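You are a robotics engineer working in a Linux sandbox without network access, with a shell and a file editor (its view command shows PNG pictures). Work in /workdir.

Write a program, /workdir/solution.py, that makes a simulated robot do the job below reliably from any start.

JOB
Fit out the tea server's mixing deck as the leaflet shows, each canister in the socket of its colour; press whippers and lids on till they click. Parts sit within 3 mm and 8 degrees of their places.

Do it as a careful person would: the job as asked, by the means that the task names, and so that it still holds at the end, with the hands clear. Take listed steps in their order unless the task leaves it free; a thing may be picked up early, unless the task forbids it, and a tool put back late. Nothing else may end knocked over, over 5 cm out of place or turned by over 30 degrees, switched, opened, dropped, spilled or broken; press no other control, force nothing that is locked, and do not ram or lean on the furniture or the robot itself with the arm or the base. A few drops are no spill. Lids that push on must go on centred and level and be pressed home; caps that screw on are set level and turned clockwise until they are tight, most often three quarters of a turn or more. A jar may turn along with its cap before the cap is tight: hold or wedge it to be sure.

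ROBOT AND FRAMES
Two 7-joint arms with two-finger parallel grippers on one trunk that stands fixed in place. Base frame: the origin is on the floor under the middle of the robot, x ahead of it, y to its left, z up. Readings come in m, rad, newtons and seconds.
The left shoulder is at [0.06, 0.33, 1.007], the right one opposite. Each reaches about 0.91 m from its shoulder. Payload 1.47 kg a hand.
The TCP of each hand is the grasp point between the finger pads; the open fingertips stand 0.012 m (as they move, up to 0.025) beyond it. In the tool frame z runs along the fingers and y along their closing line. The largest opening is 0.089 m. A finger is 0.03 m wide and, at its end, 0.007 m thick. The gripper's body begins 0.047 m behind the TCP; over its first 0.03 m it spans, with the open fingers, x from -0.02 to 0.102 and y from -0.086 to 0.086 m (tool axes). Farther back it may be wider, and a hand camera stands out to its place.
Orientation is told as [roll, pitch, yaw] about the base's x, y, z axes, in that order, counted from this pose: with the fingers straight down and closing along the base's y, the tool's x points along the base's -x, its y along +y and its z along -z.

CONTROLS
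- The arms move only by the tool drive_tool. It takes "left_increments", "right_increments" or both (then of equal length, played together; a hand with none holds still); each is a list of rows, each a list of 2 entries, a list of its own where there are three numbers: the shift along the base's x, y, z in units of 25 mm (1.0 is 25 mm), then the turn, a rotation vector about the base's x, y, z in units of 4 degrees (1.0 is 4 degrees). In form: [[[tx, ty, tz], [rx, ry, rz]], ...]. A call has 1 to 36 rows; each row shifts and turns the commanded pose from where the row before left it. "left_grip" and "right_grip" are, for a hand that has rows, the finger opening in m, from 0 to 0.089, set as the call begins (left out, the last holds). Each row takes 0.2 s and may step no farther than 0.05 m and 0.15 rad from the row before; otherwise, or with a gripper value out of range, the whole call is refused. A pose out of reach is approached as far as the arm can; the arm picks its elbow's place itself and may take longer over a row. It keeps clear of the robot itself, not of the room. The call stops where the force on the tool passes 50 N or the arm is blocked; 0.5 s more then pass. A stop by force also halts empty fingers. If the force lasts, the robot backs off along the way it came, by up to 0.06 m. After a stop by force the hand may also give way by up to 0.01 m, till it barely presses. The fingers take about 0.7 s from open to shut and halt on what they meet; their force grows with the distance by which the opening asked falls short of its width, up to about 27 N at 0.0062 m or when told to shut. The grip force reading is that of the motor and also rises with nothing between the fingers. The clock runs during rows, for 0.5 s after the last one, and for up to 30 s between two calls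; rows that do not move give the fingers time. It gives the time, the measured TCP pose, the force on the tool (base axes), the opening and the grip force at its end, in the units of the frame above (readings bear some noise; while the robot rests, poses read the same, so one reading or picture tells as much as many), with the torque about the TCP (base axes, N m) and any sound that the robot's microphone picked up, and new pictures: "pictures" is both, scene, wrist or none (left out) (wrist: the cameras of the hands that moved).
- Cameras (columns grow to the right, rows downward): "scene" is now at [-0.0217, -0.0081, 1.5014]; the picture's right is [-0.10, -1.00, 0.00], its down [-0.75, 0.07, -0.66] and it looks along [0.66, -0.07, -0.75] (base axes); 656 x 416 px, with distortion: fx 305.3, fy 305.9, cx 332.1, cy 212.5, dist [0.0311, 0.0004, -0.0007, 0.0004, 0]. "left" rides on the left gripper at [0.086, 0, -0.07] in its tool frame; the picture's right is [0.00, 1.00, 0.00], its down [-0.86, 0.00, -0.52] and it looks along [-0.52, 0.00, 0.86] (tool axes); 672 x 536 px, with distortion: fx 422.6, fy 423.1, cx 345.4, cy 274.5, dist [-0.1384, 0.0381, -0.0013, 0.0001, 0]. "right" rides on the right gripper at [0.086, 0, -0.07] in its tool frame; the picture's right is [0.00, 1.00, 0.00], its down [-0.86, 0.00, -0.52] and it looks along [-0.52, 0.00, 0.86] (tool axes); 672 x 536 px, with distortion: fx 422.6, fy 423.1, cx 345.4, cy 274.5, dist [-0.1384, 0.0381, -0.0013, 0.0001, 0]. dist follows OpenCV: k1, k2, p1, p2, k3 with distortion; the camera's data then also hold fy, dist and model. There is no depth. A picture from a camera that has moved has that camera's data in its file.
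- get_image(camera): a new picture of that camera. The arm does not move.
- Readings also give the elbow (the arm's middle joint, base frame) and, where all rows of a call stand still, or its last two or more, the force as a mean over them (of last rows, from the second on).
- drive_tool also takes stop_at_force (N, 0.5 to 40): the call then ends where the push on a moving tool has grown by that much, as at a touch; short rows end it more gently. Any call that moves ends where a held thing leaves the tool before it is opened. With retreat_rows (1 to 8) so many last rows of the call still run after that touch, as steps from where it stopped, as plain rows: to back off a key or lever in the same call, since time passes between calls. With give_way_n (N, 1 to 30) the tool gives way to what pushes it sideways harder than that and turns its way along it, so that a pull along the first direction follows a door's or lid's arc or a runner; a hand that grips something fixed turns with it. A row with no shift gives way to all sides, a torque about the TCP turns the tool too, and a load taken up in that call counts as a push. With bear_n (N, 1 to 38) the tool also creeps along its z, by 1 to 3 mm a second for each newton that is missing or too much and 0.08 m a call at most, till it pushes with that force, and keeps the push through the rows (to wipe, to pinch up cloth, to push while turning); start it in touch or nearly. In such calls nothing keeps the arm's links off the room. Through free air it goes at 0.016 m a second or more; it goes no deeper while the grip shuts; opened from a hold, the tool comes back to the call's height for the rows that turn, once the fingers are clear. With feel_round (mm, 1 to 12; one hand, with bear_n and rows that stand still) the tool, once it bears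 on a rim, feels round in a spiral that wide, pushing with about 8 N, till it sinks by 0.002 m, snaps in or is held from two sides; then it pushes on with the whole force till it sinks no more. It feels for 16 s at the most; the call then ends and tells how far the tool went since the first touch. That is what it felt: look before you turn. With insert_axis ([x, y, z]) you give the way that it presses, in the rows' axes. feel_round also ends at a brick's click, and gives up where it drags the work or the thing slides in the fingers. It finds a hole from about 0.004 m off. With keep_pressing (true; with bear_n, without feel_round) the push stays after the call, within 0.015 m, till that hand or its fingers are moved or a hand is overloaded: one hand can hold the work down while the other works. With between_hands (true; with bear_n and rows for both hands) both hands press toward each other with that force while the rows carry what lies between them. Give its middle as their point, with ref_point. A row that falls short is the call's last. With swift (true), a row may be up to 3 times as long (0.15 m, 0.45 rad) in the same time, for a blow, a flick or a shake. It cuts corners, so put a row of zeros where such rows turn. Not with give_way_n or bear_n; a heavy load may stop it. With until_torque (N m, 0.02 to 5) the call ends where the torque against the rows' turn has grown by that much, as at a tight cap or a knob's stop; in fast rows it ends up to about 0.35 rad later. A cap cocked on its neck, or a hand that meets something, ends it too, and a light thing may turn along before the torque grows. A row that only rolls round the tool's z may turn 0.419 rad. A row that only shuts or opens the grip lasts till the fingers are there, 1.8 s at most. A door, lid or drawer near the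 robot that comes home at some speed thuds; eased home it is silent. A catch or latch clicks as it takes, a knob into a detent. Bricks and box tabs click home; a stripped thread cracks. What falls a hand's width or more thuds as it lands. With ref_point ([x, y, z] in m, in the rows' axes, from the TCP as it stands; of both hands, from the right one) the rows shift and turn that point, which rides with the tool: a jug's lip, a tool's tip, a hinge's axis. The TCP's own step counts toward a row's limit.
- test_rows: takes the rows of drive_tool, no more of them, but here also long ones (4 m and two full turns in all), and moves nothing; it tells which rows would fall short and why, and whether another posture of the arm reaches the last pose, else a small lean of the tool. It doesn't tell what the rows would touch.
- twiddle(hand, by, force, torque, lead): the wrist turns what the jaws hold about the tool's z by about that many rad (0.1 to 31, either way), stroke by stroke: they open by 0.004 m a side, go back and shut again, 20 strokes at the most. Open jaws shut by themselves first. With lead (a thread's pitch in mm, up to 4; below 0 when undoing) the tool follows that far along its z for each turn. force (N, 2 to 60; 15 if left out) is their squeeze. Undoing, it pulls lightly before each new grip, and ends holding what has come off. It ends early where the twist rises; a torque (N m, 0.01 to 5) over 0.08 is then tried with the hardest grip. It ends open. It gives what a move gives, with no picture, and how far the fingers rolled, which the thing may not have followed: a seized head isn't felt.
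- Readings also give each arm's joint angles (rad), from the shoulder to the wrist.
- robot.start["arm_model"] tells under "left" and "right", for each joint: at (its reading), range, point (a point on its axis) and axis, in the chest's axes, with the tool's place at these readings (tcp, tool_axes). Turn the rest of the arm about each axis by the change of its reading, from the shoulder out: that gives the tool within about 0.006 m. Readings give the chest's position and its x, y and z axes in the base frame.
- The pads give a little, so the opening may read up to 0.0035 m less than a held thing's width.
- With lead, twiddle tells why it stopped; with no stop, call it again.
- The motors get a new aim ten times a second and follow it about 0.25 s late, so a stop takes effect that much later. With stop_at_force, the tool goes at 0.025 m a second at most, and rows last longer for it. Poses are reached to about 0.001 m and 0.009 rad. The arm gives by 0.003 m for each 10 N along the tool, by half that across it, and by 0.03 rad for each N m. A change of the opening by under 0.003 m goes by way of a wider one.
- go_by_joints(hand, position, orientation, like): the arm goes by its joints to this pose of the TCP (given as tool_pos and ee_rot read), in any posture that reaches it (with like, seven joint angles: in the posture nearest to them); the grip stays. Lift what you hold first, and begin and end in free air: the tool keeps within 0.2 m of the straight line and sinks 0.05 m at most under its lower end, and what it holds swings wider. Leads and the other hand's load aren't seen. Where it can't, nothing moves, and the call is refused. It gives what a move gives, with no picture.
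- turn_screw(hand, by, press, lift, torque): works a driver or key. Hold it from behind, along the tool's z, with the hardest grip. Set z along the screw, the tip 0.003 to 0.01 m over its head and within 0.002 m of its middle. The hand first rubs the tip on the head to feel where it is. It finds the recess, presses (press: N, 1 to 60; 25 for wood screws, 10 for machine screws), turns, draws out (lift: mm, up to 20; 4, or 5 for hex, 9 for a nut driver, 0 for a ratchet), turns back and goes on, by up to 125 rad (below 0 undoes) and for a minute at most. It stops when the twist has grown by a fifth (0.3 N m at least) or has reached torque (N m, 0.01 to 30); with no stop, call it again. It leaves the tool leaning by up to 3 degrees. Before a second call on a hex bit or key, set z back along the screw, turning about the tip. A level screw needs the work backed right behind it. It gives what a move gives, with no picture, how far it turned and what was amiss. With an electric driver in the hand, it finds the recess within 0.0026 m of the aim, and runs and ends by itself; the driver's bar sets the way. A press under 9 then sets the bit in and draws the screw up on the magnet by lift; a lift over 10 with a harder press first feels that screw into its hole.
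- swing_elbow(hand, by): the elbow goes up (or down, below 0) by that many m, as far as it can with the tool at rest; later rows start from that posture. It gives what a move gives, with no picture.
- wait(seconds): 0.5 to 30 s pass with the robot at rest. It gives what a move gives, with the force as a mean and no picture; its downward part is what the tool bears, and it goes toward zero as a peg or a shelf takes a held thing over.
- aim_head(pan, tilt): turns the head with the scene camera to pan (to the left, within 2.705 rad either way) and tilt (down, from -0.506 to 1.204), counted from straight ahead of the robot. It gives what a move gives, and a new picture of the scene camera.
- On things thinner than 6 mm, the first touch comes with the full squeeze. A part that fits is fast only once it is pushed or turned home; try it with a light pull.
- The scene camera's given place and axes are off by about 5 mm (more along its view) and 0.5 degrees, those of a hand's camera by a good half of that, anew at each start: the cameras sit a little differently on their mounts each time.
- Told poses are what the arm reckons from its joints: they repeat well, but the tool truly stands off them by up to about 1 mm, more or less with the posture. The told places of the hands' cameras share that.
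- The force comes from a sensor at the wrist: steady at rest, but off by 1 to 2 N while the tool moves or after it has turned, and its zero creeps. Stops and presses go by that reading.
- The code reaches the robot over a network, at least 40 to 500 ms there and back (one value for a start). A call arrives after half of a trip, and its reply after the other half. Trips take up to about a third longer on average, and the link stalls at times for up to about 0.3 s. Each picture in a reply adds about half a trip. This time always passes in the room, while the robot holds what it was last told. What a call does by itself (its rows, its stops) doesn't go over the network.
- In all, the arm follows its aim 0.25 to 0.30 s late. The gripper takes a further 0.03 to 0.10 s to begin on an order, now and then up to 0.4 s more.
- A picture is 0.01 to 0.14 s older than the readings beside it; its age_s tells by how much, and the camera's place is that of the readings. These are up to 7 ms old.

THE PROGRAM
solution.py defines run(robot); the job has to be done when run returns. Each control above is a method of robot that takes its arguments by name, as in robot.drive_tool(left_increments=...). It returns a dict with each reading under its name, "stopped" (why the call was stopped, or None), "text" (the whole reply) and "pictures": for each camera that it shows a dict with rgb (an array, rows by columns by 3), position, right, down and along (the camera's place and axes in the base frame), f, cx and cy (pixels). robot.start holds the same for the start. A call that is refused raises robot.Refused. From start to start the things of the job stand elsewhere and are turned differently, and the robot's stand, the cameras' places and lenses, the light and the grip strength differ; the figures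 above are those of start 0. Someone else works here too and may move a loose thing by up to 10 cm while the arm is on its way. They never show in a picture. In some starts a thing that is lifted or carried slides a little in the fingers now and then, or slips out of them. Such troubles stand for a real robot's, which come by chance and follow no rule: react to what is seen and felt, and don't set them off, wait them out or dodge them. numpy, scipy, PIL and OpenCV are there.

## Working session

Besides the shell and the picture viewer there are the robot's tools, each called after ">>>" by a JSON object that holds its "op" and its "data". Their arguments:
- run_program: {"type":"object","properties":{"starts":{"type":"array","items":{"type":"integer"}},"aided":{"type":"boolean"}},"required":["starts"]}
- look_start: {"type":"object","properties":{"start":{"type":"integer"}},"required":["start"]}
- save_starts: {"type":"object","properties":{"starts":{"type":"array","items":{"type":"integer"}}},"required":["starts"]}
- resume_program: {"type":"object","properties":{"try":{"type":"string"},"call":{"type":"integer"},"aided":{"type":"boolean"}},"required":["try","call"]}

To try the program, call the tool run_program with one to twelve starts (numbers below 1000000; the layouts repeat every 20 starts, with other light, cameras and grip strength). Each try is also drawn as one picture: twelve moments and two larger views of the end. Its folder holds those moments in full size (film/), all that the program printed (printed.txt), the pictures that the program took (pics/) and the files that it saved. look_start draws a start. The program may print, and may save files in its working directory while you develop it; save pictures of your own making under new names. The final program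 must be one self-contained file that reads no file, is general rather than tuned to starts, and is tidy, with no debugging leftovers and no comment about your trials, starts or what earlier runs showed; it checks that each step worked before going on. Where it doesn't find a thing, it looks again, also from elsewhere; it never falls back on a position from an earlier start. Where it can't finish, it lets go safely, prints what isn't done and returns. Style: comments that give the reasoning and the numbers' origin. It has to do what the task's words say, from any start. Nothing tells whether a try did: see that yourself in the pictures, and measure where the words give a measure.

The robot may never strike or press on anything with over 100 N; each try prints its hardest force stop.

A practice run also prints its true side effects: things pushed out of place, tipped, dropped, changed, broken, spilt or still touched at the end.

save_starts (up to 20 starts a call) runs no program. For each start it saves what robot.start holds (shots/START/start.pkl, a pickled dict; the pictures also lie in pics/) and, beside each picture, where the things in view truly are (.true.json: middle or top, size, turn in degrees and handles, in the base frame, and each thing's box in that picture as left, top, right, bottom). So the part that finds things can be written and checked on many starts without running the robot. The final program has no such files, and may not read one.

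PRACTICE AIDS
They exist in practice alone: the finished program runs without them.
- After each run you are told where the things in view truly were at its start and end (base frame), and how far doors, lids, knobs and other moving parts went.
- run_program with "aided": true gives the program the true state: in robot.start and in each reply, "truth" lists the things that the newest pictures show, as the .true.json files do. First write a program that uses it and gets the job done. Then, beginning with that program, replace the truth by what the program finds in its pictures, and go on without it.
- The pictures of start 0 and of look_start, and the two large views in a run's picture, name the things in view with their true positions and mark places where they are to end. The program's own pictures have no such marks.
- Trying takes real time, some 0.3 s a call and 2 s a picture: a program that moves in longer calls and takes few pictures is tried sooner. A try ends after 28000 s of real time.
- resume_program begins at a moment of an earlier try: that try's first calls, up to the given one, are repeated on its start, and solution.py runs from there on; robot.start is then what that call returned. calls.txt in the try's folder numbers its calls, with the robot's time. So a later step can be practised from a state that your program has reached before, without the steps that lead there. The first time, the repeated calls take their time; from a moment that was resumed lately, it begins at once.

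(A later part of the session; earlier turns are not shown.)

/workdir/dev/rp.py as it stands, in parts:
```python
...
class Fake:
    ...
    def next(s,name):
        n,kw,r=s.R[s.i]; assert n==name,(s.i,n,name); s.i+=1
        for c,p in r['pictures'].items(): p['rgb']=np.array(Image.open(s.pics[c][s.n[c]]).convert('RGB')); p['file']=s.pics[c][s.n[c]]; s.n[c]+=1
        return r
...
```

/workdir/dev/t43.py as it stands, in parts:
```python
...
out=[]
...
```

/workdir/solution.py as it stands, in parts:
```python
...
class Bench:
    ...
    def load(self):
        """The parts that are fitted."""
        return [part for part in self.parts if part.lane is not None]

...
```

>>> {"op": "run_program", "data": {"starts": [230,231,232,233,234,235,236,237,238,239,240,241]}}

```text
start 230: the program ran to its end; ended at 544 s after 251 calls; force stops 0; side effects: none; picture: runs/023_start230/film.png
truly, at the start (base frame, m): mixing deck middle [0.682, -0.055, 0.77], turned -90.0 degrees; mixing bowl middle [0.562, -0.228, 0.767], turned -90.0 degrees; blue funnel middle [0.655, -0.227, 0.76], turned -90.0 degrees; green canister middle [0.579, 0.195, 0.791], turned -90.0 degrees; mixing bowl middle [0.563, -0.309, 0.767], turned -90.0 degrees; blue funnel middle [0.656, -0.309, 0.76], turned -90.0 degrees; brown canister middle [0.578, 0.277, 0.791], turned -90.0 degrees; mixing bowl middle [0.563, -0.391, 0.767], turned -90.0 degrees; blue funnel middle [0.656, -0.391, 0.76], turned -90.0 degrees; red canister middle [0.58, 0.113, 0.791], turned -90.0 degrees; yellow whipper middle [0.726, -0.226, 0.769], turned -90.0 degrees; canister lid middle [0.715, 0.114, 0.758], turned -90.0 degrees; yellow whipper middle [0.727, -0.308, 0.769],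 turned -90.0 degrees; canister lid middle [0.715, 0.196, 0.758], turned -90.0 degrees; yellow whipper middle [0.727, -0.39, 0.769], turned -90.0 degrees; canister lid middle [0.714, 0.278, 0.758], turned -90.0 degrees
truly, at the end (base frame, m): mixing deck middle [0.682, -0.054, 0.77], turned -90.0 degrees; mixing bowl middle [0.636, 0.023, 0.787], turned -90.0 degrees; blue funnel middle [0.646, 0.023, 0.808], turned -89.0 degrees; green canister middle [0.698, 0.024, 0.811], turned -90.0 degrees; mixing bowl middle [0.636, -0.055, 0.787], turned -89.0 degrees; blue funnel middle [0.646, -0.054, 0.808], turned -90.0 degrees; brown canister middle [0.699, -0.054, 0.811], turned -89.0 degrees; mixing bowl middle [0.637, -0.133, 0.787], turned -89.0 degrees; blue funnel middle [0.646, -0.134, 0.808], turned -90.0 degrees; red canister middle [0.7, -0.132, 0.811], turned -90.0 degrees; yellow whipper middle [0.644, 0.023, 0.795], turned -90.0 degrees; canister lid middle [0.724, 0.025, 0.854], turned -89.0 degrees; yellow whipper middle [0.645, -0.055, 0.795], turned -89.0 degrees; canister lid middle [0.725, -0.132, 0.854], turned -90.0 degrees; yellow whipper middle [0.645, -0.133, 0.795], turned -89.0 degrees; canister lid middle [0.724, -0.054, 0.854], turned -90.0 degrees
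All parts are fitted.

start 231: the program ran to its end; ended at 467 s after 241 calls; force stops 0; side effects: none; picture: runs/023_start231/film.png
truly, at the start (base frame, m): mixing deck middle [0.692, -0.01, 0.77], turned -91.0 degrees; mixing bowl middle [0.569, -0.181, 0.767], turned -91.0 degrees; blue funnel middle [0.662, -0.182, 0.76], turned -91.0 degrees; green canister middle [0.594, 0.241, 0.791], turned -91.0 degrees; mixing bowl middle [0.568, -0.263, 0.767], turned -91.0 degrees; blue funnel middle [0.661, -0.264, 0.76], turned -91.0 degrees; brown canister middle [0.595, 0.323, 0.791], turned -91.0 degrees; mixing bowl middle [0.567, -0.345, 0.767], turned -91.0 degrees; blue funnel middle [0.66, -0.346, 0.76], turned -91.0 degrees; red canister middle [0.593, 0.159, 0.791], turned -91.0 degrees; yellow whipper middle [0.733, -0.183, 0.769], turned -91.0 degrees; canister lid middle [0.729, 0.157, 0.758], turned -91.0 degrees; yellow whipper middle [0.732, -0.265, 0.769], turned -91.0 degrees; canister lid middle [0.73, 0.239, 0.758], turned -91.0 degrees; yellow whipper middle [0.731, -0.347, 0.769], turned -91.0 degrees; canister lid middle [0.731, 0.321, 0.758], turned -91.0 degrees
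truly, at the end (base frame, m): mixing deck middle [0.692, -0.01, 0.77], turned -91.0 degrees; mixing bowl middle [0.647, 0.068, 0.787], turned -91.0 degrees; blue funnel middle [0.657, 0.067, 0.808], turned -91.0 degrees; green canister middle [0.709, 0.068, 0.811], turned -90.0 degrees; mixing bowl middle [0.647, -0.01, 0.787], turned -90.0 degrees; blue funnel middle [0.655, -0.01, 0.808], turned -94.0 degrees; brown canister middle [0.709, -0.01, 0.811], turned -91.0 degrees; mixing bowl middle [0.646, -0.088, 0.787], turned -91.0 degrees; blue funnel middle [0.655, -0.088, 0.808], turned -92.0 degrees; red canister middle [0.708, -0.088, 0.811], turned -91.0 degrees; yellow whipper middle [0.656, 0.068, 0.795], turned -91.0 degrees; canister lid middle [0.734, 0.068, 0.854], turned -91.0 degrees; yellow whipper middle [0.655, -0.01, 0.795], turned -92.0 degrees; canister lid middle [0.734, -0.088, 0.854], turned -91.0 degrees; yellow whipper middle [0.654, -0.088, 0.795], turned -91.0 degrees; canister lid middle [0.735, -0.011, 0.854], turned -91.0 degrees
All parts are fitted.

start 232: the program ran to its end; ended at 536 s after 252 calls; force stops 0; side effects: none; picture: runs/023_start232/film.png
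truly, at the start (base frame, m): mixing deck middle [0.69, -0.051, 0.77], turned -90.0 degrees; mixing bowl middle [0.568, -0.222, 0.767], turned -90.0 degrees; blue funnel middle [0.661, -0.223, 0.76], turned -90.0 degrees; green canister middle [0.59, 0.199, 0.791], turned -90.0 degrees; mixing bowl middle [0.568, -0.304, 0.767], turned -90.0 degrees; blue funnel middle [0.661, -0.305, 0.76], turned -90.0 degrees; brown canister middle [0.591, 0.281, 0.791], turned -90.0 degrees; mixing bowl middle [0.568, -0.386, 0.767], turned -90.0 degrees; blue funnel middle [0.661, -0.387, 0.76], turned -90.0 degrees; red canister middle [0.59, 0.117, 0.791], turned -90.0 degrees; yellow whipper middle [0.732, -0.223, 0.769], turned -90.0 degrees; canister lid middle [0.726, 0.117, 0.758], turned -90.0 degrees; yellow whipper middle [0.732, -0.305, 0.769], turned -90.0 degrees; canister lid middle [0.726, 0.199, 0.758], turned -90.0 degrees; yellow whipper middle [0.732, -0.387, 0.769], turned -90.0 degrees; canister lid middle [0.726, 0.281, 0.758], turned -90.0 degrees
truly, at the end (base frame, m): mixing deck middle [0.69, -0.051, 0.77], turned -90.0 degrees; mixing bowl middle [0.645, 0.027, 0.787], turned -91.0 degrees; blue funnel middle [0.655, 0.026, 0.808], turned -91.0 degrees; green canister middle [0.707, 0.027, 0.811], turned -90.0 degrees; mixing bowl middle [0.644, -0.051, 0.787], turned -90.0 degrees; blue funnel middle [0.654, -0.051, 0.808], turned -91.0 degrees; brown canister middle [0.707, -0.05, 0.811], turned -90.0 degrees; mixing bowl middle [0.643, -0.129, 0.787], turned -91.0 degrees; blue funnel middle [0.652, -0.129, 0.808], turned -91.0 degrees; red canister middle [0.707, -0.129, 0.811], turned -90.0 degrees; yellow whipper middle [0.653, 0.027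, 0.795], turned -90.0 degrees; canister lid middle [0.733, 0.027, 0.854], turned -90.0 degrees; yellow whipper middle [0.653, -0.051, 0.795], turned -90.0 degrees; canister lid middle [0.732, -0.129, 0.854], turned -90.0 degrees; yellow whipper middle [0.653, -0.129, 0.795], turned -90.0 degrees; canister lid middle [0.732, -0.051, 0.854], turned -90.0 degrees
All parts are fitted.

start 233: the program ran to its end; ended at 567 s after 246 calls; force stops 0; side effects: none; picture: runs/023_start233/film.png
truly, at the start (base frame, m): mixing deck middle [0.693, -0.035, 0.77], turned -91.0 degrees; mixing bowl middle [0.57, -0.206, 0.767], turned -91.0 degrees; blue funnel middle [0.663, -0.207, 0.76], turned -91.0 degrees; green canister middle [0.596, 0.216, 0.791], turned -91.0 degrees; mixing bowl middle [0.569, -0.288, 0.767], turned -91.0 degrees; blue funnel middle [0.662, -0.289, 0.76], turned -91.0 degrees; brown canister middle [0.597, 0.298, 0.791], turned -91.0 degrees; mixing bowl middle [0.568, -0.37, 0.767], turned -91.0 degrees; blue funnel middle [0.661, -0.371, 0.76], turned -91.0 degrees; red canister middle [0.595, 0.134, 0.791], turned -91.0 degrees; yellow whipper middle [0.734, -0.208, 0.769], turned -91.0 degrees; canister lid middle [0.73, 0.132, 0.758], turned -91.0 degrees; yellow whipper middle [0.733, -0.29, 0.769], turned -91.0 degrees; canister lid middle [0.731, 0.214, 0.758], turned -91.0 degrees; yellow whipper middle [0.732, -0.372, 0.769], turned -91.0 degrees; canister lid middle [0.732, 0.296, 0.758], turned -91.0 degrees
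truly, at the end (base frame, m): mixing deck middle [0.693, -0.035, 0.77], turned -91.0 degrees; mixing bowl middle [0.649, 0.044, 0.787], turned -91.0 degrees; blue funnel middle [0.658, 0.043, 0.808], turned -92.0 degrees; green canister middle [0.711, 0.043, 0.811], turned -91.0 degrees; mixing bowl middle [0.648, -0.035, 0.787], turned -91.0 degrees; blue funnel middle [0.657, -0.035, 0.808], turned -91.0 degrees; brown canister middle [0.71, -0.035, 0.811], turned -91.0 degrees; mixing bowl middle [0.647, -0.113, 0.787], turned -90.0 degrees; blue funnel middle [0.656, -0.114, 0.808], turned -91.0 degrees; red canister middle [0.709, -0.114, 0.811], turned -91.0 degrees; yellow whipper middle [0.657, 0.043, 0.795], turned -91.0 degrees; canister lid middle [0.737, 0.043, 0.854], turned -91.0 degrees; yellow whipper middle [0.656, -0.035, 0.795], turned -91.0 degrees; canister lid middle [0.735, -0.114, 0.854], turned -90.0 degrees; yellow whipper middle [0.655, -0.113, 0.795], turned -91.0 degrees; canister lid middle [0.736, -0.035, 0.854], turned -91.0 degrees
All parts are fitted.

start 234: the program ran to its end; ended at 444 s after 238 calls; force stops 0; side effects: none; picture: runs/023_start234/film.png
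truly, at the start (base frame, m): mixing deck middle [0.687, -0.032, 0.77], turned -90.0 degrees; mixing bowl middle [0.566, -0.203, 0.767], turned -90.0 degrees; blue funnel middle [0.659, -0.204, 0.76], turned -90.0 degrees; green canister middle [0.588, 0.219, 0.791], turned -90.0 degrees; mixing bowl middle [0.565, -0.285, 0.767], turned -90.0 degrees; blue funnel middle [0.658, -0.286, 0.76], turned -90.0 degrees; brown canister middle [0.588, 0.301, 0.791], turned -90.0 degrees; mixing bowl middle [0.565, -0.367, 0.767], turned -90.0 degrees; blue funnel middle [0.658, -0.368, 0.76], turned -90.0 degrees; red canister middle [0.587, 0.137, 0.791], turned -90.0 degrees; yellow whipper middle [0.73, -0.204, 0.769], turned -90.0 degrees; canister lid middle [0.723, 0.136, 0.758], turned -90.0 degrees; yellow whipper middle [0.729, -0.286, 0.769], turned -90.0 degrees; canister lid middle [0.723, 0.218, 0.758], turned -90.0 degrees; yellow whipper middle [0.729, -0.368, 0.769], turned -90.0 degrees; canister lid middle [0.724, 0.3, 0.758], turned -90.0 degrees
truly, at the end (base frame, m): mixing deck middle [0.687, -0.032, 0.77], turned -90.0 degrees; mixing bowl middle [0.642, 0.046, 0.787], turned -90.0 degrees; blue funnel middle [0.652, 0.046, 0.808], turned -91.0 degrees; green canister middle [0.704, 0.047, 0.811], turned -90.0 degrees; mixing bowl middle [0.641, -0.031, 0.787], turned -92.0 degrees; blue funnel middle [0.65, -0.032, 0.808], turned -92.0 degrees; brown canister middle [0.704, -0.032, 0.811], turned -90.0 degrees; mixing bowl middle [0.641, -0.11, 0.787], turned -92.0 degrees; blue funnel middle [0.651, -0.11, 0.808], turned -92.0 degrees; red canister middle [0.704, -0.11, 0.811], turned -90.0 degrees; yellow whipper middle [0.651, 0.046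, 0.795], turned -101.0 degrees; canister lid middle [0.73, 0.047, 0.854], turned -90.0 degrees; yellow whipper middle [0.65, -0.032, 0.795], turned -90.0 degrees; canister lid middle [0.73, -0.11, 0.854], turned -90.0 degrees; yellow whipper middle [0.65, -0.11, 0.795], turned -91.0 degrees; canister lid middle [0.729, -0.033, 0.854], turned -90.0 degrees
All parts are fitted.

start 235: the program ran to its end; ended at 451 s after 244 calls; force stops 0; side effects: none; picture: runs/023_start235/film.png
truly, at the start (base frame, m): mixing deck middle [0.683, -0.037, 0.77], turned -91.0 degrees; mixing bowl middle [0.56, -0.207, 0.767], turned -91.0 degrees; blue funnel middle [0.653, -0.208, 0.76], turned -91.0 degrees; green canister middle [0.586, 0.215, 0.791], turned -91.0 degrees; mixing bowl middle [0.558, -0.289, 0.767], turned -91.0 degrees; blue funnel middle [0.651, -0.29, 0.76], turned -91.0 degrees; brown canister middle [0.588, 0.297, 0.791], turned -91.0 degrees; mixing bowl middle [0.557, -0.371, 0.767], turned -91.0 degrees; blue funnel middle [0.65, -0.372, 0.76], turned -91.0 degrees; red canister middle [0.585, 0.133, 0.791], turned -91.0 degrees; yellow whipper middle [0.724, -0.209, 0.769], turned -91.0 degrees; canister lid middle [0.721, 0.131, 0.758], turned -91.0 degrees; yellow whipper middle [0.722, -0.291, 0.769], turned -91.0 degrees; canister lid middle [0.722, 0.213, 0.758], turned -91.0 degrees; yellow whipper middle [0.721, -0.373, 0.769], turned -91.0 degrees; canister lid middle [0.723, 0.295, 0.758], turned -91.0 degrees
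truly, at the end (base frame, m): mixing deck middle [0.683, -0.036, 0.77], turned -91.0 degrees; mixing bowl middle [0.639, 0.042, 0.787], turned -91.0 degrees; blue funnel middle [0.648, 0.042, 0.808], turned -91.0 degrees; green canister middle [0.702, 0.042, 0.811], turned -91.0 degrees; mixing bowl middle [0.638, -0.036, 0.787], turned -91.0 degrees; blue funnel middle [0.646, -0.036, 0.808], turned -94.0 degrees; brown canister middle [0.7, -0.037, 0.811], turned -91.0 degrees; mixing bowl middle [0.637, -0.113, 0.787], turned -92.0 degrees; blue funnel middle [0.646, -0.114, 0.808], turned -93.0 degrees; red canister middle [0.699, -0.114, 0.811], turned -91.0 degrees; yellow whipper middle [0.647, 0.042, 0.795], turned -92.0 degrees; canister lid middle [0.727, 0.042, 0.854], turned -91.0 degrees; yellow whipper middle [0.646, -0.036, 0.795], turned -92.0 degrees; canister lid middle [0.725, -0.115, 0.854], turned -91.0 degrees; yellow whipper middle [0.645, -0.114, 0.795], turned -92.0 degrees; canister lid middle [0.725, -0.038, 0.854], turned -91.0 degrees
Trouble: the canister is no longer where it was
All parts are fitted.

start 236: the program ran to its end; ended at 611 s after 264 calls; force stops 0; side effects: none; picture: runs/023_start236/film.png
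truly, at the start (base frame, m): mixing deck middle [0.686, -0.004, 0.77], turned -90.0 degrees; mixing bowl middle [0.565, -0.175, 0.767], turned -90.0 degrees; blue funnel middle [0.658, -0.176, 0.76], turned -90.0 degrees; green canister middle [0.587, 0.247, 0.791], turned -90.0 degrees; mixing bowl middle [0.564, -0.257, 0.767], turned -90.0 degrees; blue funnel middle [0.657, -0.258, 0.76], turned -90.0 degrees; brown canister middle [0.587, 0.329, 0.791], turned -90.0 degrees; mixing bowl middle [0.564, -0.339, 0.767], turned -90.0 degrees; blue funnel middle [0.657, -0.34, 0.76], turned -90.0 degrees; red canister middle [0.587, 0.165, 0.791], turned -90.0 degrees; yellow whipper middle [0.729, -0.176, 0.769], turned -90.0 degrees; canister lid middle [0.722, 0.164, 0.758], turned -90.0 degrees; yellow whipper middle [0.728, -0.258, 0.769], turned -90.0 degrees; canister lid middle [0.723, 0.246, 0.758], turned -90.0 degrees; yellow whipper middle [0.728, -0.34, 0.769], turned -90.0 degrees; canister lid middle [0.723, 0.328, 0.758], turned -90.0 degrees
truly, at the end (base frame, m): mixing deck middle [0.686, -0.004, 0.77], turned -90.0 degrees; mixing bowl middle [0.642, 0.075, 0.787], turned -90.0 degrees; blue funnel middle [0.651, 0.074, 0.808], turned -91.0 degrees; green canister middle [0.704, 0.074, 0.811], turned -90.0 degrees; mixing bowl middle [0.641, -0.003, 0.787], turned -91.0 degrees; blue funnel middle [0.65, -0.003, 0.808], turned -91.0 degrees; brown canister middle [0.703, -0.003, 0.811], turned -90.0 degrees; mixing bowl middle [0.64, -0.082, 0.787], turned -90.0 degrees; blue funnel middle [0.649, -0.082, 0.808], turned -96.0 degrees; red canister middle [0.703, -0.081, 0.811], turned -90.0 degrees; yellow whipper middle [0.65, 0.075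, 0.795], turned -91.0 degrees; canister lid middle [0.729, 0.074, 0.854], turned -90.0 degrees; yellow whipper middle [0.649, -0.003, 0.795], turned -91.0 degrees; canister lid middle [0.728, -0.081, 0.854], turned -90.0 degrees; yellow whipper middle [0.649, -0.081, 0.795], turned -91.0 degrees; canister lid middle [0.729, -0.003, 0.854], turned -90.0 degrees
Trouble: the funnel slipped out of the right hand
All parts are fitted.

start 237: the program ran to its end; ended at 485 s after 241 calls; force stops 0; side effects: none; picture: runs/023_start237/film.png
truly, at the start (base frame, m): mixing deck middle [0.695, -0.03, 0.77], turned -90.0 degrees; mixing bowl middle [0.574, -0.202, 0.767], turned -90.0 degrees; blue funnel middle [0.667, -0.202, 0.76], turned -90.0 degrees; green canister middle [0.594, 0.22, 0.791], turned -90.0 degrees; mixing bowl middle [0.574, -0.284, 0.767], turned -90.0 degrees; blue funnel middle [0.667, -0.284, 0.76], turned -90.0 degrees; brown canister middle [0.594, 0.302, 0.791], turned -90.0 degrees; mixing bowl middle [0.574, -0.366, 0.767], turned -90.0 degrees; blue funnel middle [0.667, -0.366, 0.76], turned -90.0 degrees; red canister middle [0.594, 0.138, 0.791], turned -90.0 degrees; yellow whipper middle [0.738, -0.202, 0.769], turned -90.0 degrees; canister lid middle [0.73, 0.138, 0.758], turned -90.0 degrees; yellow whipper middle [0.738, -0.284, 0.769], turned -90.0 degrees; canister lid middle [0.73, 0.22, 0.758], turned -90.0 degrees; yellow whipper middle [0.738, -0.366, 0.769], turned -90.0 degrees; canister lid middle [0.73, 0.302, 0.758], turned -90.0 degrees
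truly, at the end (base frame, m): mixing deck middle [0.695, -0.03, 0.77], turned -90.0 degrees; mixing bowl middle [0.649, 0.048, 0.787], turned -90.0 degrees; blue funnel middle [0.658, 0.048, 0.808], turned -90.0 degrees; green canister middle [0.712, 0.049, 0.811], turned -90.0 degrees; mixing bowl middle [0.65, -0.03, 0.787], turned -90.0 degrees; blue funnel middle [0.66, -0.03, 0.808], turned -91.0 degrees; brown canister middle [0.712, -0.03, 0.811], turned -90.0 degrees; mixing bowl middle [0.649, -0.108, 0.787], turned -90.0 degrees; blue funnel middle [0.659, -0.109, 0.808], turned -93.0 degrees; red canister middle [0.712, -0.107, 0.811], turned -90.0 degrees; yellow whipper middle [0.658, 0.048, 0.795], turned -90.0 degrees; canister lid middle [0.738, 0.048, 0.854], turned -90.0 degrees; yellow whipper middle [0.658, -0.03, 0.795], turned -90.0 degrees; canister lid middle [0.737, -0.107, 0.854], turned -90.0 degrees; yellow whipper middle [0.658, -0.108, 0.795], turned -90.0 degrees; canister lid middle [0.737, -0.03, 0.854], turned -90.0 degrees
All parts are fitted.

start 238: the program ran to its end; ended at 542 s after 239 calls; force stops 0; side effects: none; picture: runs/023_start238/film.png
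truly, at the start (base frame, m): mixing deck middle [0.687, -0.032, 0.77], turned -89.0 degrees; mixing bowl middle [0.57, -0.207, 0.767], turned -89.0 degrees; blue funnel middle [0.663, -0.204, 0.76], turned -89.0 degrees; green canister middle [0.581, 0.216, 0.791], turned -89.0 degrees; mixing bowl middle [0.572, -0.289, 0.767], turned -89.0 degrees; blue funnel middle [0.665, -0.286, 0.76], turned -89.0 degrees; brown canister middle [0.579, 0.298, 0.791], turned -89.0 degrees; mixing bowl middle [0.574, -0.371, 0.767], turned -89.0 degrees; blue funnel middle [0.667, -0.368, 0.76], turned -89.0 degrees; red canister middle [0.583, 0.134, 0.791], turned -89.0 degrees; yellow whipper middle [0.734, -0.203, 0.769], turned -89.0 degrees; canister lid middle [0.718, 0.137, 0.758], turned -89.0 degrees; yellow whipper middle [0.736, -0.285, 0.769], turned -89.0 degrees; canister lid middle [0.716, 0.219, 0.758], turned -89.0 degrees; yellow whipper middle [0.738, -0.367, 0.769], turned -89.0 degrees; canister lid middle [0.714, 0.301, 0.758], turned -89.0 degrees
truly, at the end (base frame, m): mixing deck middle [0.687, -0.032, 0.77], turned -89.0 degrees; mixing bowl middle [0.639, 0.045, 0.787], turned -88.0 degrees; blue funnel middle [0.649, 0.045, 0.808], turned -87.0 degrees; green canister middle [0.703, 0.046, 0.811], turned -89.0 degrees; mixing bowl middle [0.642, -0.033, 0.787], turned -86.0 degrees; blue funnel middle [0.652, -0.032, 0.808], turned -87.0 degrees; brown canister middle [0.704, -0.032, 0.811], turned -88.0 degrees; mixing bowl middle [0.643, -0.111, 0.787], turned -89.0 degrees; blue funnel middle [0.653, -0.111, 0.808], turned -88.0 degrees; red canister middle [0.705, -0.109, 0.811], turned -89.0 degrees; yellow whipper middle [0.648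, 0.045, 0.795], turned -88.0 degrees; canister lid middle [0.728, 0.047, 0.854], turned -88.0 degrees; yellow whipper middle [0.65, -0.033, 0.795], turned -88.0 degrees; canister lid middle [0.731, -0.109, 0.854], turned -89.0 degrees; yellow whipper middle [0.652, -0.111, 0.795], turned -87.0 degrees; canister lid middle [0.729, -0.031, 0.854], turned -88.0 degrees
All parts are fitted.

start 239: the program ran to its end; ended at 528 s after 264 calls; force stops 0; side effects: none; picture: runs/023_start239/film.png
truly, at the start (base frame, m): mixing deck middle [0.691, -0.072, 0.77], turned -90.0 degrees; mixing bowl middle [0.57, -0.244, 0.767], turned -90.0 degrees; blue funnel middle [0.663, -0.244, 0.76], turned -90.0 degrees; green canister middle [0.59, 0.178, 0.791], turned -90.0 degrees; mixing bowl middle [0.57, -0.326, 0.767], turned -90.0 degrees; blue funnel middle [0.663, -0.326, 0.76], turned -90.0 degrees; brown canister middle [0.59, 0.26, 0.791], turned -90.0 degrees; mixing bowl middle [0.57, -0.408, 0.767], turned -90.0 degrees; blue funnel middle [0.663, -0.408, 0.76], turned -90.0 degrees; red canister middle [0.59, 0.096, 0.791], turned -90.0 degrees; yellow whipper middle [0.734, -0.244, 0.769], turned -90.0 degrees; canister lid middle [0.726, 0.096, 0.758], turned -90.0 degrees; yellow whipper middle [0.734, -0.326, 0.769], turned -90.0 degrees; canister lid middle [0.726, 0.178, 0.758], turned -90.0 degrees; yellow whipper middle [0.734, -0.408, 0.769], turned -90.0 degrees; canister lid middle [0.726, 0.26, 0.758], turned -90.0 degrees
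truly, at the end (base frame, m): mixing deck middle [0.691, -0.072, 0.77], turned -90.0 degrees; mixing bowl middle [0.646, 0.006, 0.787], turned -90.0 degrees; blue funnel middle [0.656, 0.006, 0.808], turned -90.0 degrees; green canister middle [0.708, 0.007, 0.811], turned -90.0 degrees; mixing bowl middle [0.646, -0.072, 0.787], turned -90.0 degrees; blue funnel middle [0.656, -0.072, 0.808], turned -90.0 degrees; brown canister middle [0.708, -0.072, 0.811], turned -90.0 degrees; mixing bowl middle [0.646, -0.15, 0.787], turned -89.0 degrees; blue funnel middle [0.655, -0.15, 0.808], turned -90.0 degrees; red canister middle [0.708, -0.149, 0.811], turned -90.0 degrees; yellow whipper middle [0.654, 0.006, 0.795], turned -90.0 degrees; canister lid middle [0.733, 0.007, 0.854], turned -90.0 degrees; yellow whipper middle [0.654, -0.072, 0.795], turned -90.0 degrees; canister lid middle [0.733, -0.149, 0.854], turned -90.0 degrees; yellow whipper middle [0.654, -0.15, 0.795], turned -90.0 degrees; canister lid middle [0.733, -0.072, 0.854], turned -90.0 degrees
All parts are fitted.

start 240: the program ran to its end; ended at 501 s after 252 calls; force stops 0; side effects: none; picture: runs/023_start240/film.png
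truly, at the start (base frame, m): mixing deck middle [0.695, -0.03, 0.77], turned -90.0 degrees; mixing bowl middle [0.574, -0.202, 0.767], turned -90.0 degrees; blue funnel middle [0.667, -0.202, 0.76], turned -90.0 degrees; green canister middle [0.594, 0.22, 0.791], turned -90.0 degrees; mixing bowl middle [0.574, -0.284, 0.767], turned -90.0 degrees; blue funnel middle [0.667, -0.284, 0.76], turned -90.0 degrees; brown canister middle [0.594, 0.302, 0.791], turned -90.0 degrees; mixing bowl middle [0.574, -0.366, 0.767], turned -90.0 degrees; blue funnel middle [0.667, -0.366, 0.76], turned -90.0 degrees; red canister middle [0.594, 0.138, 0.791], turned -90.0 degrees; yellow whipper middle [0.738, -0.202, 0.769], turned -90.0 degrees; canister lid middle [0.73, 0.138, 0.758], turned -90.0 degrees; yellow whipper middle [0.738, -0.284, 0.769], turned -90.0 degrees; canister lid middle [0.73, 0.22, 0.758], turned -90.0 degrees; yellow whipper middle [0.738, -0.366, 0.769], turned -90.0 degrees; canister lid middle [0.73, 0.302, 0.758], turned -90.0 degrees
truly, at the end (base frame, m): mixing deck middle [0.695, -0.03, 0.77], turned -90.0 degrees; mixing bowl middle [0.65, -0.108, 0.787], turned -90.0 degrees; blue funnel middle [0.659, 0.048, 0.808], turned -91.0 degrees; green canister middle [0.712, 0.048, 0.811], turned -90.0 degrees; mixing bowl middle [0.65, -0.03, 0.787], turned -91.0 degrees; blue funnel middle [0.658, -0.03, 0.808], turned -90.0 degrees; brown canister middle [0.712, -0.029, 0.811], turned -90.0 degrees; mixing bowl middle [0.65, 0.048, 0.787], turned -91.0 degrees; blue funnel middle [0.658, -0.108, 0.808], turned -90.0 degrees; red canister middle [0.712, -0.109, 0.811], turned -90.0 degrees; yellow whipper middle [0.658, 0.048, 0.795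], turned -90.0 degrees; canister lid middle [0.738, 0.048, 0.854], turned -90.0 degrees; yellow whipper middle [0.658, -0.03, 0.795], turned -90.0 degrees; canister lid middle [0.738, -0.109, 0.854], turned -90.0 degrees; yellow whipper middle [0.658, -0.108, 0.795], turned -90.0 degrees; canister lid middle [0.738, -0.03, 0.854], turned -90.0 degrees
Trouble: the bowl is no longer where it was
All parts are fitted.

start 241: the program ran to its end; ended at 668 s after 318 calls; force stops 0; side effects: none; picture: runs/023_start241/film.png
truly, at the start (base frame, m): mixing deck middle [0.691, -0.016, 0.77], turned -91.0 degrees; mixing bowl middle [0.566, -0.186, 0.767], turned -91.0 degrees; blue funnel middle [0.659, -0.188, 0.76], turned -91.0 degrees; green canister middle [0.594, 0.236, 0.791], turned -91.0 degrees; mixing bowl middle [0.565, -0.268, 0.767], turned -91.0 degrees; blue funnel middle [0.658, -0.27, 0.76], turned -91.0 degrees; brown canister middle [0.596, 0.318, 0.791], turned -91.0 degrees; mixing bowl middle [0.564, -0.35, 0.767], turned -91.0 degrees; blue funnel middle [0.657, -0.352, 0.76], turned -91.0 degrees; red canister middle [0.593, 0.154, 0.791], turned -91.0 degrees; yellow whipper middle [0.73, -0.189, 0.769], turned -91.0 degrees; canister lid middle [0.728, 0.151, 0.758], turned -91.0 degrees; yellow whipper middle [0.729, -0.271, 0.769], turned -91.0 degrees; canister lid middle [0.73, 0.233, 0.758], turned -91.0 degrees; yellow whipper middle [0.728, -0.353, 0.769], turned -91.0 degrees; canister lid middle [0.731, 0.315, 0.758], turned -91.0 degrees
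truly, at the end (base frame, m): mixing deck middle [0.691, -0.016, 0.77], turned -91.0 degrees; mixing bowl middle [0.646, 0.063, 0.787], turned -92.0 degrees; blue funnel middle [0.656, 0.063, 0.808], turned -92.0 degrees; green canister middle [0.709, 0.062, 0.811], turned -91.0 degrees; mixing bowl middle [0.645, -0.015, 0.787], turned -91.0 degrees; blue funnel middle [0.653, -0.015, 0.808], turned -92.0 degrees; brown canister middle [0.707, -0.016, 0.811], turned -91.0 degrees; mixing bowl middle [0.644, -0.094, 0.787], turned -90.0 degrees; blue funnel middle [0.653, -0.094, 0.808], turned -94.0 degrees; red canister middle [0.706, -0.094, 0.811], turned -91.0 degrees; yellow whipper middle [0.655, 0.063, 0.795], turned -92.0 degrees; canister lid middle [0.734, 0.062, 0.854], turned -91.0 degrees; yellow whipper middle [0.654, -0.015, 0.795], turned -103.0 degrees; canister lid middle [0.733, -0.016, 0.854], turned -91.0 degrees; yellow whipper middle [0.652, -0.093, 0.795], turned -92.0 degrees; canister lid middle [0.731, -0.094, 0.854], turned -91.0 degrees
Trouble: the whipper slipped out of the right hand
Trouble: the whipper is no longer where it was
Trouble: the canister slipped out of the left hand
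Trouble: the lid slipped out of the left hand
All parts are fitted.
```

```bash
cd /workdir; cmp solution.py dev/old/final_a.py && echo "solution.py is the final build"; ls runs/023_start241; ls runs/023_start241/film | tail -4; grep -l "truly" runs/023_start241/* 2>/dev/null; f=$(ls shots/0/pics/*right*.true.json start0/pics/*right*.true.json 2>/dev/null | head -1); echo $f; python3 - "$f" <<'E'
import json,sys
d=json.load(open(sys.argv[1])); d=d if isinstance(d,list) else next(v for v in d.values() if isinstance(v,list))
seen=set()
for t in d:
    if t['name'] not in seen and t['name'].split()[-1] in('whipper','funnel','bowl','lid'): seen.add(t['name']); print(json.dumps(t)[:520])
E
```

```text
solution.py is the final build
calls.txt
film
film.png
pics
printed.txt
solution.py
08_329s.png
09_411s.png
10_567s.png
11_668s.png
runs/023_start241/solution.py
shots/0/pics/000_right.true.json
{"name": "mixing bowl", "centre": [0.574, -0.202, 0.767], "size": [0.054, 0.072, 0.034], "yaw": -90.0, "tilt": 0, "foot_top_z": [0.75, 0.784], "box": [198, 259, 266, 348]}
{"name": "blue funnel", "centre": [0.667, -0.202, 0.76], "size": [0.054, 0.054, 0.02], "yaw": -90.0, "tilt": 0, "foot_top_z": [0.75, 0.77], "box": [217, 351, 274, 401]}
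{"name": "yellow whipper", "centre": [0.738, -0.202, 0.769], "size": [0.032, 0.032, 0.039], "yaw": -90.0, "tilt": 0, "foot_top_z": [0.75, 0.789], "box": [243, 404, 271, 446]}
{"name": "canister lid", "centre": [0.73, 0.138, 0.758], "size": [0.048, 0.058, 0.016], "yaw": -90.0, "tilt": 0, "foot_top_z": [0.75, 0.766], "box": [571, 389, 585, 406]}
```

View /workdir/runs/023_start241/film.png

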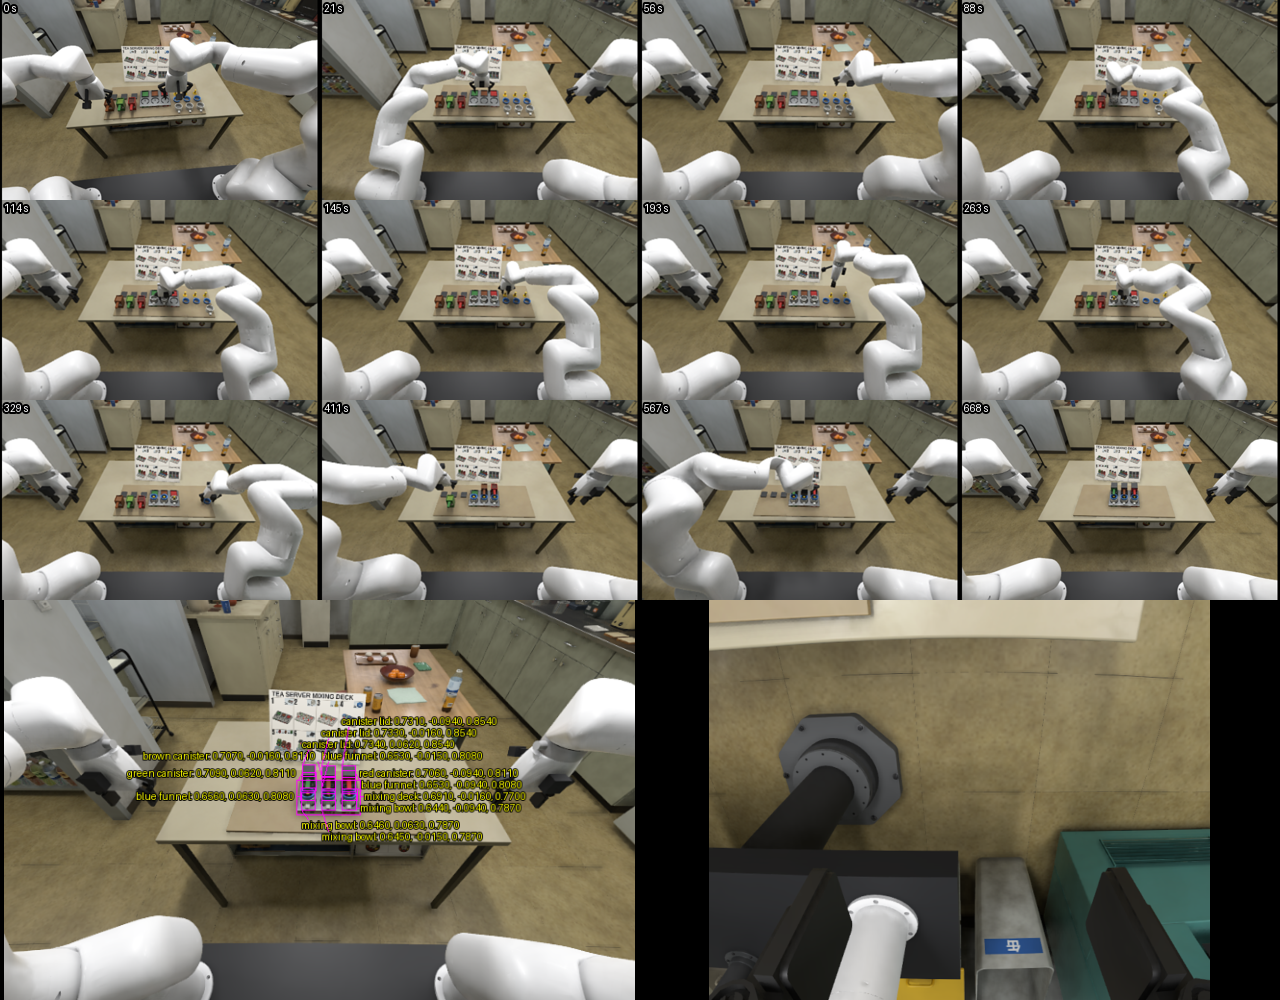

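```bash
cd /workdir; cat > dev/end23.py <<'E'
import numpy as np
# reported end poses (mm, degrees): deck | 3 bowls | 3 funnels | green, brown, red canister | 3 whippers | 3 lids
T='''230 682 -54 -90|636 23 -90 636 -55 -89 637 -133 -89|646 23 -89 646 -54 -90 646 -134 -90|698 24 -90 699 -54 -89 700 -132 -90|644 23 -90 645 -55 -89 645 -133 -89|724 25 -89 724 -54 -90 725 -132 -90
231 692 -10 -91|647 68 -91 647 -10 -90 646 -88 -91|657 67 -91 655 -10 -94 655 -88 -92|709 68 -90 709 -10 -91 708 -88 -91|656 68 -91 655 -10 -92 654 -88 -91|734 68 -91 735 -11 -91 734 -88 -91
232 690 -51 -90|645 27 -91 644 -51 -90 643 -129 -91|655 26 -91 654 -51 -91 652 -129 -91|707 27 -90 707 -50 -90 707 -129 -90|653 27 -90 653 -51 -90 653 -129 -90|733 27 -90 732 -51 -90 732 -129 -90
233 693 -35 -91|649 44 -91 648 -35 -91 647 -113 -90|658 43 -92 657 -35 -91 656 -114 -91|711 43 -91 710 -35 -91 709 -114 -91|657 43 -91 656 -35 -91 655 -113 -91|737 43 -91 736 -35 -91 735 -114 -90
234 687 -32 -90|642 46 -90 641 -31 -92 641 -110 -92|652 46 -91 650 -32 -92 651 -110 -92|704 47 -90 704 -32 -90 704 -110 -90|651 46 -101 650 -32 -90 650 -110 -91|730 47 -90 729 -33 -90 730 -110 -90
235 683 -36 -91|639 42 -91 638 -36 -91 637 -113 -92|648 42 -91 646 -36 -94 646 -114 -93|702 42 -91 700 -37 -91 699 -114 -91|647 42 -92 646 -36 -92 645 -114 -92|727 42 -91 725 -38 -91 725 -115 -91
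236 686 -4 -90|642 75 -90 641 -3 -91 640 -82 -90|651 74 -91 650 -3 -91 649 -82 -96|704 74 -90 703 -3 -90 703 -81 -90|650 75 -91 649 -3 -91 649 -81 -91|729 74 -90 729 -3 -90 728 -81 -90
237 695 -30 -90|649 48 -90 650 -30 -90 649 -108 -90|658 48 -90 660 -30 -91 659 -109 -93|712 49 -90 712 -30 -90 712 -107 -90|658 48 -90 658 -30 -90 658 -108 -90|738 48 -90 737 -30 -90 737 -107 -90
238 687 -32 -89|639 45 -88 642 -33 -86 643 -111 -89|649 45 -87 652 -32 -87 653 -111 -88|703 46 -89 704 -32 -88 705 -109 -89|648 45 -88 650 -33 -88 652 -111 -87|728 47 -88 729 -31 -88 731 -109 -89
239 691 -72 -90|646 6 -90 646 -72 -90 646 -150 -89|656 6 -90 656 -72 -90 655 -150 -90|708 7 -90 708 -72 -90 708 -149 -90|654 6 -90 654 -72 -90 654 -150 -90|733 7 -90 733 -72 -90 733 -149 -90
240 695 -30 -90|650 48 -91 650 -30 -91 650 -108 -90|659 48 -91 658 -30 -90 658 -108 -90|712 48 -90 712 -29 -90 712 -109 -90|658 48 -90 658 -30 -90 658 -108 -90|738 48 -90 738 -30 -90 738 -109 -90
241 691 -16 -91|646 63 -92 645 -15 -91 644 -94 -90|656 63 -92 653 -15 -92 653 -94 -94|709 62 -91 707 -16 -91 706 -94 -91|655 63 -92 654 -15 -103 652 -93 -92|734 62 -91 733 -16 -91 731 -94 -91'''
for l in T.splitlines():
    g=[np.array(x.split(),float) for x in l.split('|')]; st,x,y,a=g[0]; c,s=np.cos(np.radians(a+90)),np.sin(np.radians(a+90)); out=[]
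    for n,px,v in zip(('bowl','funnel','can','whip','lid'),(-46,-37,16.5,-37,42),g[1:]):
        v=v.reshape(3,3); P=np.array([[x+c*px-s*py,y+s*px+c*py] for py in (78,0,-78)])
        out.append(f'{n} {np.linalg.norm(v[:,:2]-P,axis=1).max():.1f}mm {np.abs(v[:,2]-a).max():.0f}deg')
    print(int(st),' | '.join(out))
E
python3 dev/end23.py; python3 - <<'E'
import glob,re
from PIL import Image
for st in (234,):
    c=[l.split() for l in open(f'/workdir/runs/023_start{st}/calls.txt')]
    print(len(c), sorted(glob.glob(f'/workdir/runs/023_start{st}/pics/*right.png'))[22:32])
E
python3 - <<'E'
import glob,cv2,numpy as np
F=sorted(glob.glob('/workdir/runs/023_start234/pics/*right.png'))
ims=[]
for f in F:
    im=cv2.imread(f); b,g,r=[im[...,k].astype(int) for k in range(3)]; m=(r>120)&(g>100)&(b<0.5*g)
    if m[150:420,250:440].sum()>1500: ims.append((f,im))
print([f[-14:] for f,_ in ims])
t=[cv2.resize(im[130:430,195:495],None,fx=1.4,fy=1.4,interpolation=cv2.INTER_CUBIC) for _,im in ims[:6]]
t+=[np.zeros_like(t[0])]*(6-len(t)); cv2.imwrite('/tmp/a.png',np.vstack([np.hstack(t[:3]),np.hstack(t[3:])]))
E
```

```text
230 bowl 1.4mm 1deg | funnel 2.2mm 1deg | can 1.5mm 1deg | whip 1.4mm 1deg | lid 1.0mm 1deg
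231 bowl 1.6mm 1deg | funnel 1.8mm 3deg | can 0.9mm 1deg | whip 0.7mm 1deg | lid 1.5mm 0deg
232 bowl 1.0mm 1deg | funnel 2.2mm 1deg | can 1.1mm 0deg | whip 0.0mm 0deg | lid 1.0mm 0deg
233 bowl 1.6mm 1deg | funnel 2.1mm 1deg | can 1.1mm 0deg | whip 0.7mm 0deg | lid 1.4mm 1deg
234 bowl 1.0mm 2deg | funnel 2.0mm 2deg | can 1.1mm 0deg | whip 1.0mm 11deg | lid 1.4mm 0deg
235 bowl 1.4mm 1deg | funnel 1.5mm 3deg | can 1.2mm 0deg | whip 0.7mm 1deg | lid 1.4mm 0deg
236 bowl 2.2mm 1deg | funnel 2.0mm 6deg | can 1.5mm 0deg | whip 1.4mm 1deg | lid 1.4mm 0deg
237 bowl 1.0mm 0deg | funnel 2.0mm 3deg | can 1.1mm 0deg | whip 0.0mm 0deg | lid 1.0mm 0deg
238 bowl 1.0mm 3deg | funnel 2.1mm 2deg | can 0.9mm 1deg | whip 0.7mm 2deg | lid 0.7mm 1deg
239 bowl 1.0mm 1deg | funnel 2.0mm 0deg | can 1.1mm 0deg | whip 0.0mm 0deg | lid 1.0mm 0deg
240 bowl 1.0mm 1deg | funnel 1.0mm 1deg | can 1.1mm 0deg | whip 0.0mm 0deg | lid 1.4mm 0deg
241 bowl 0.9mm 1deg | funnel 1.1mm 3deg | can 0.6mm 0deg | whip 0.7mm 12deg | lid 1.0mm 0deg
238 ['/workdir/runs/023_start234/pics/101_right.png', '/workdir/runs/023_start234/pics/109_right.png', '/workdir/runs/023_start234/pics/112_right.png', '/workdir/runs/023_start234/pics/114_right.png', '/workdir/runs/023_start234/pics/118_right.png', '/workdir/runs/023_start234/pics/123_right.png', '/workdir/runs/023_start234/pics/126_right.png', '/workdir/runs/023_start234/pics/128_right.png', '/workdir/runs/023_start234/pics/132_right.png', '/workdir/runs/023_start234/pics/137_right.png']
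['/095_right.png', '/097_right.png', '/101_right.png', '/112_right.png', '/114_right.png', '/118_right.png', '/126_right.png', '/128_right.png', '/132_right.png', '/137_right.png']
```

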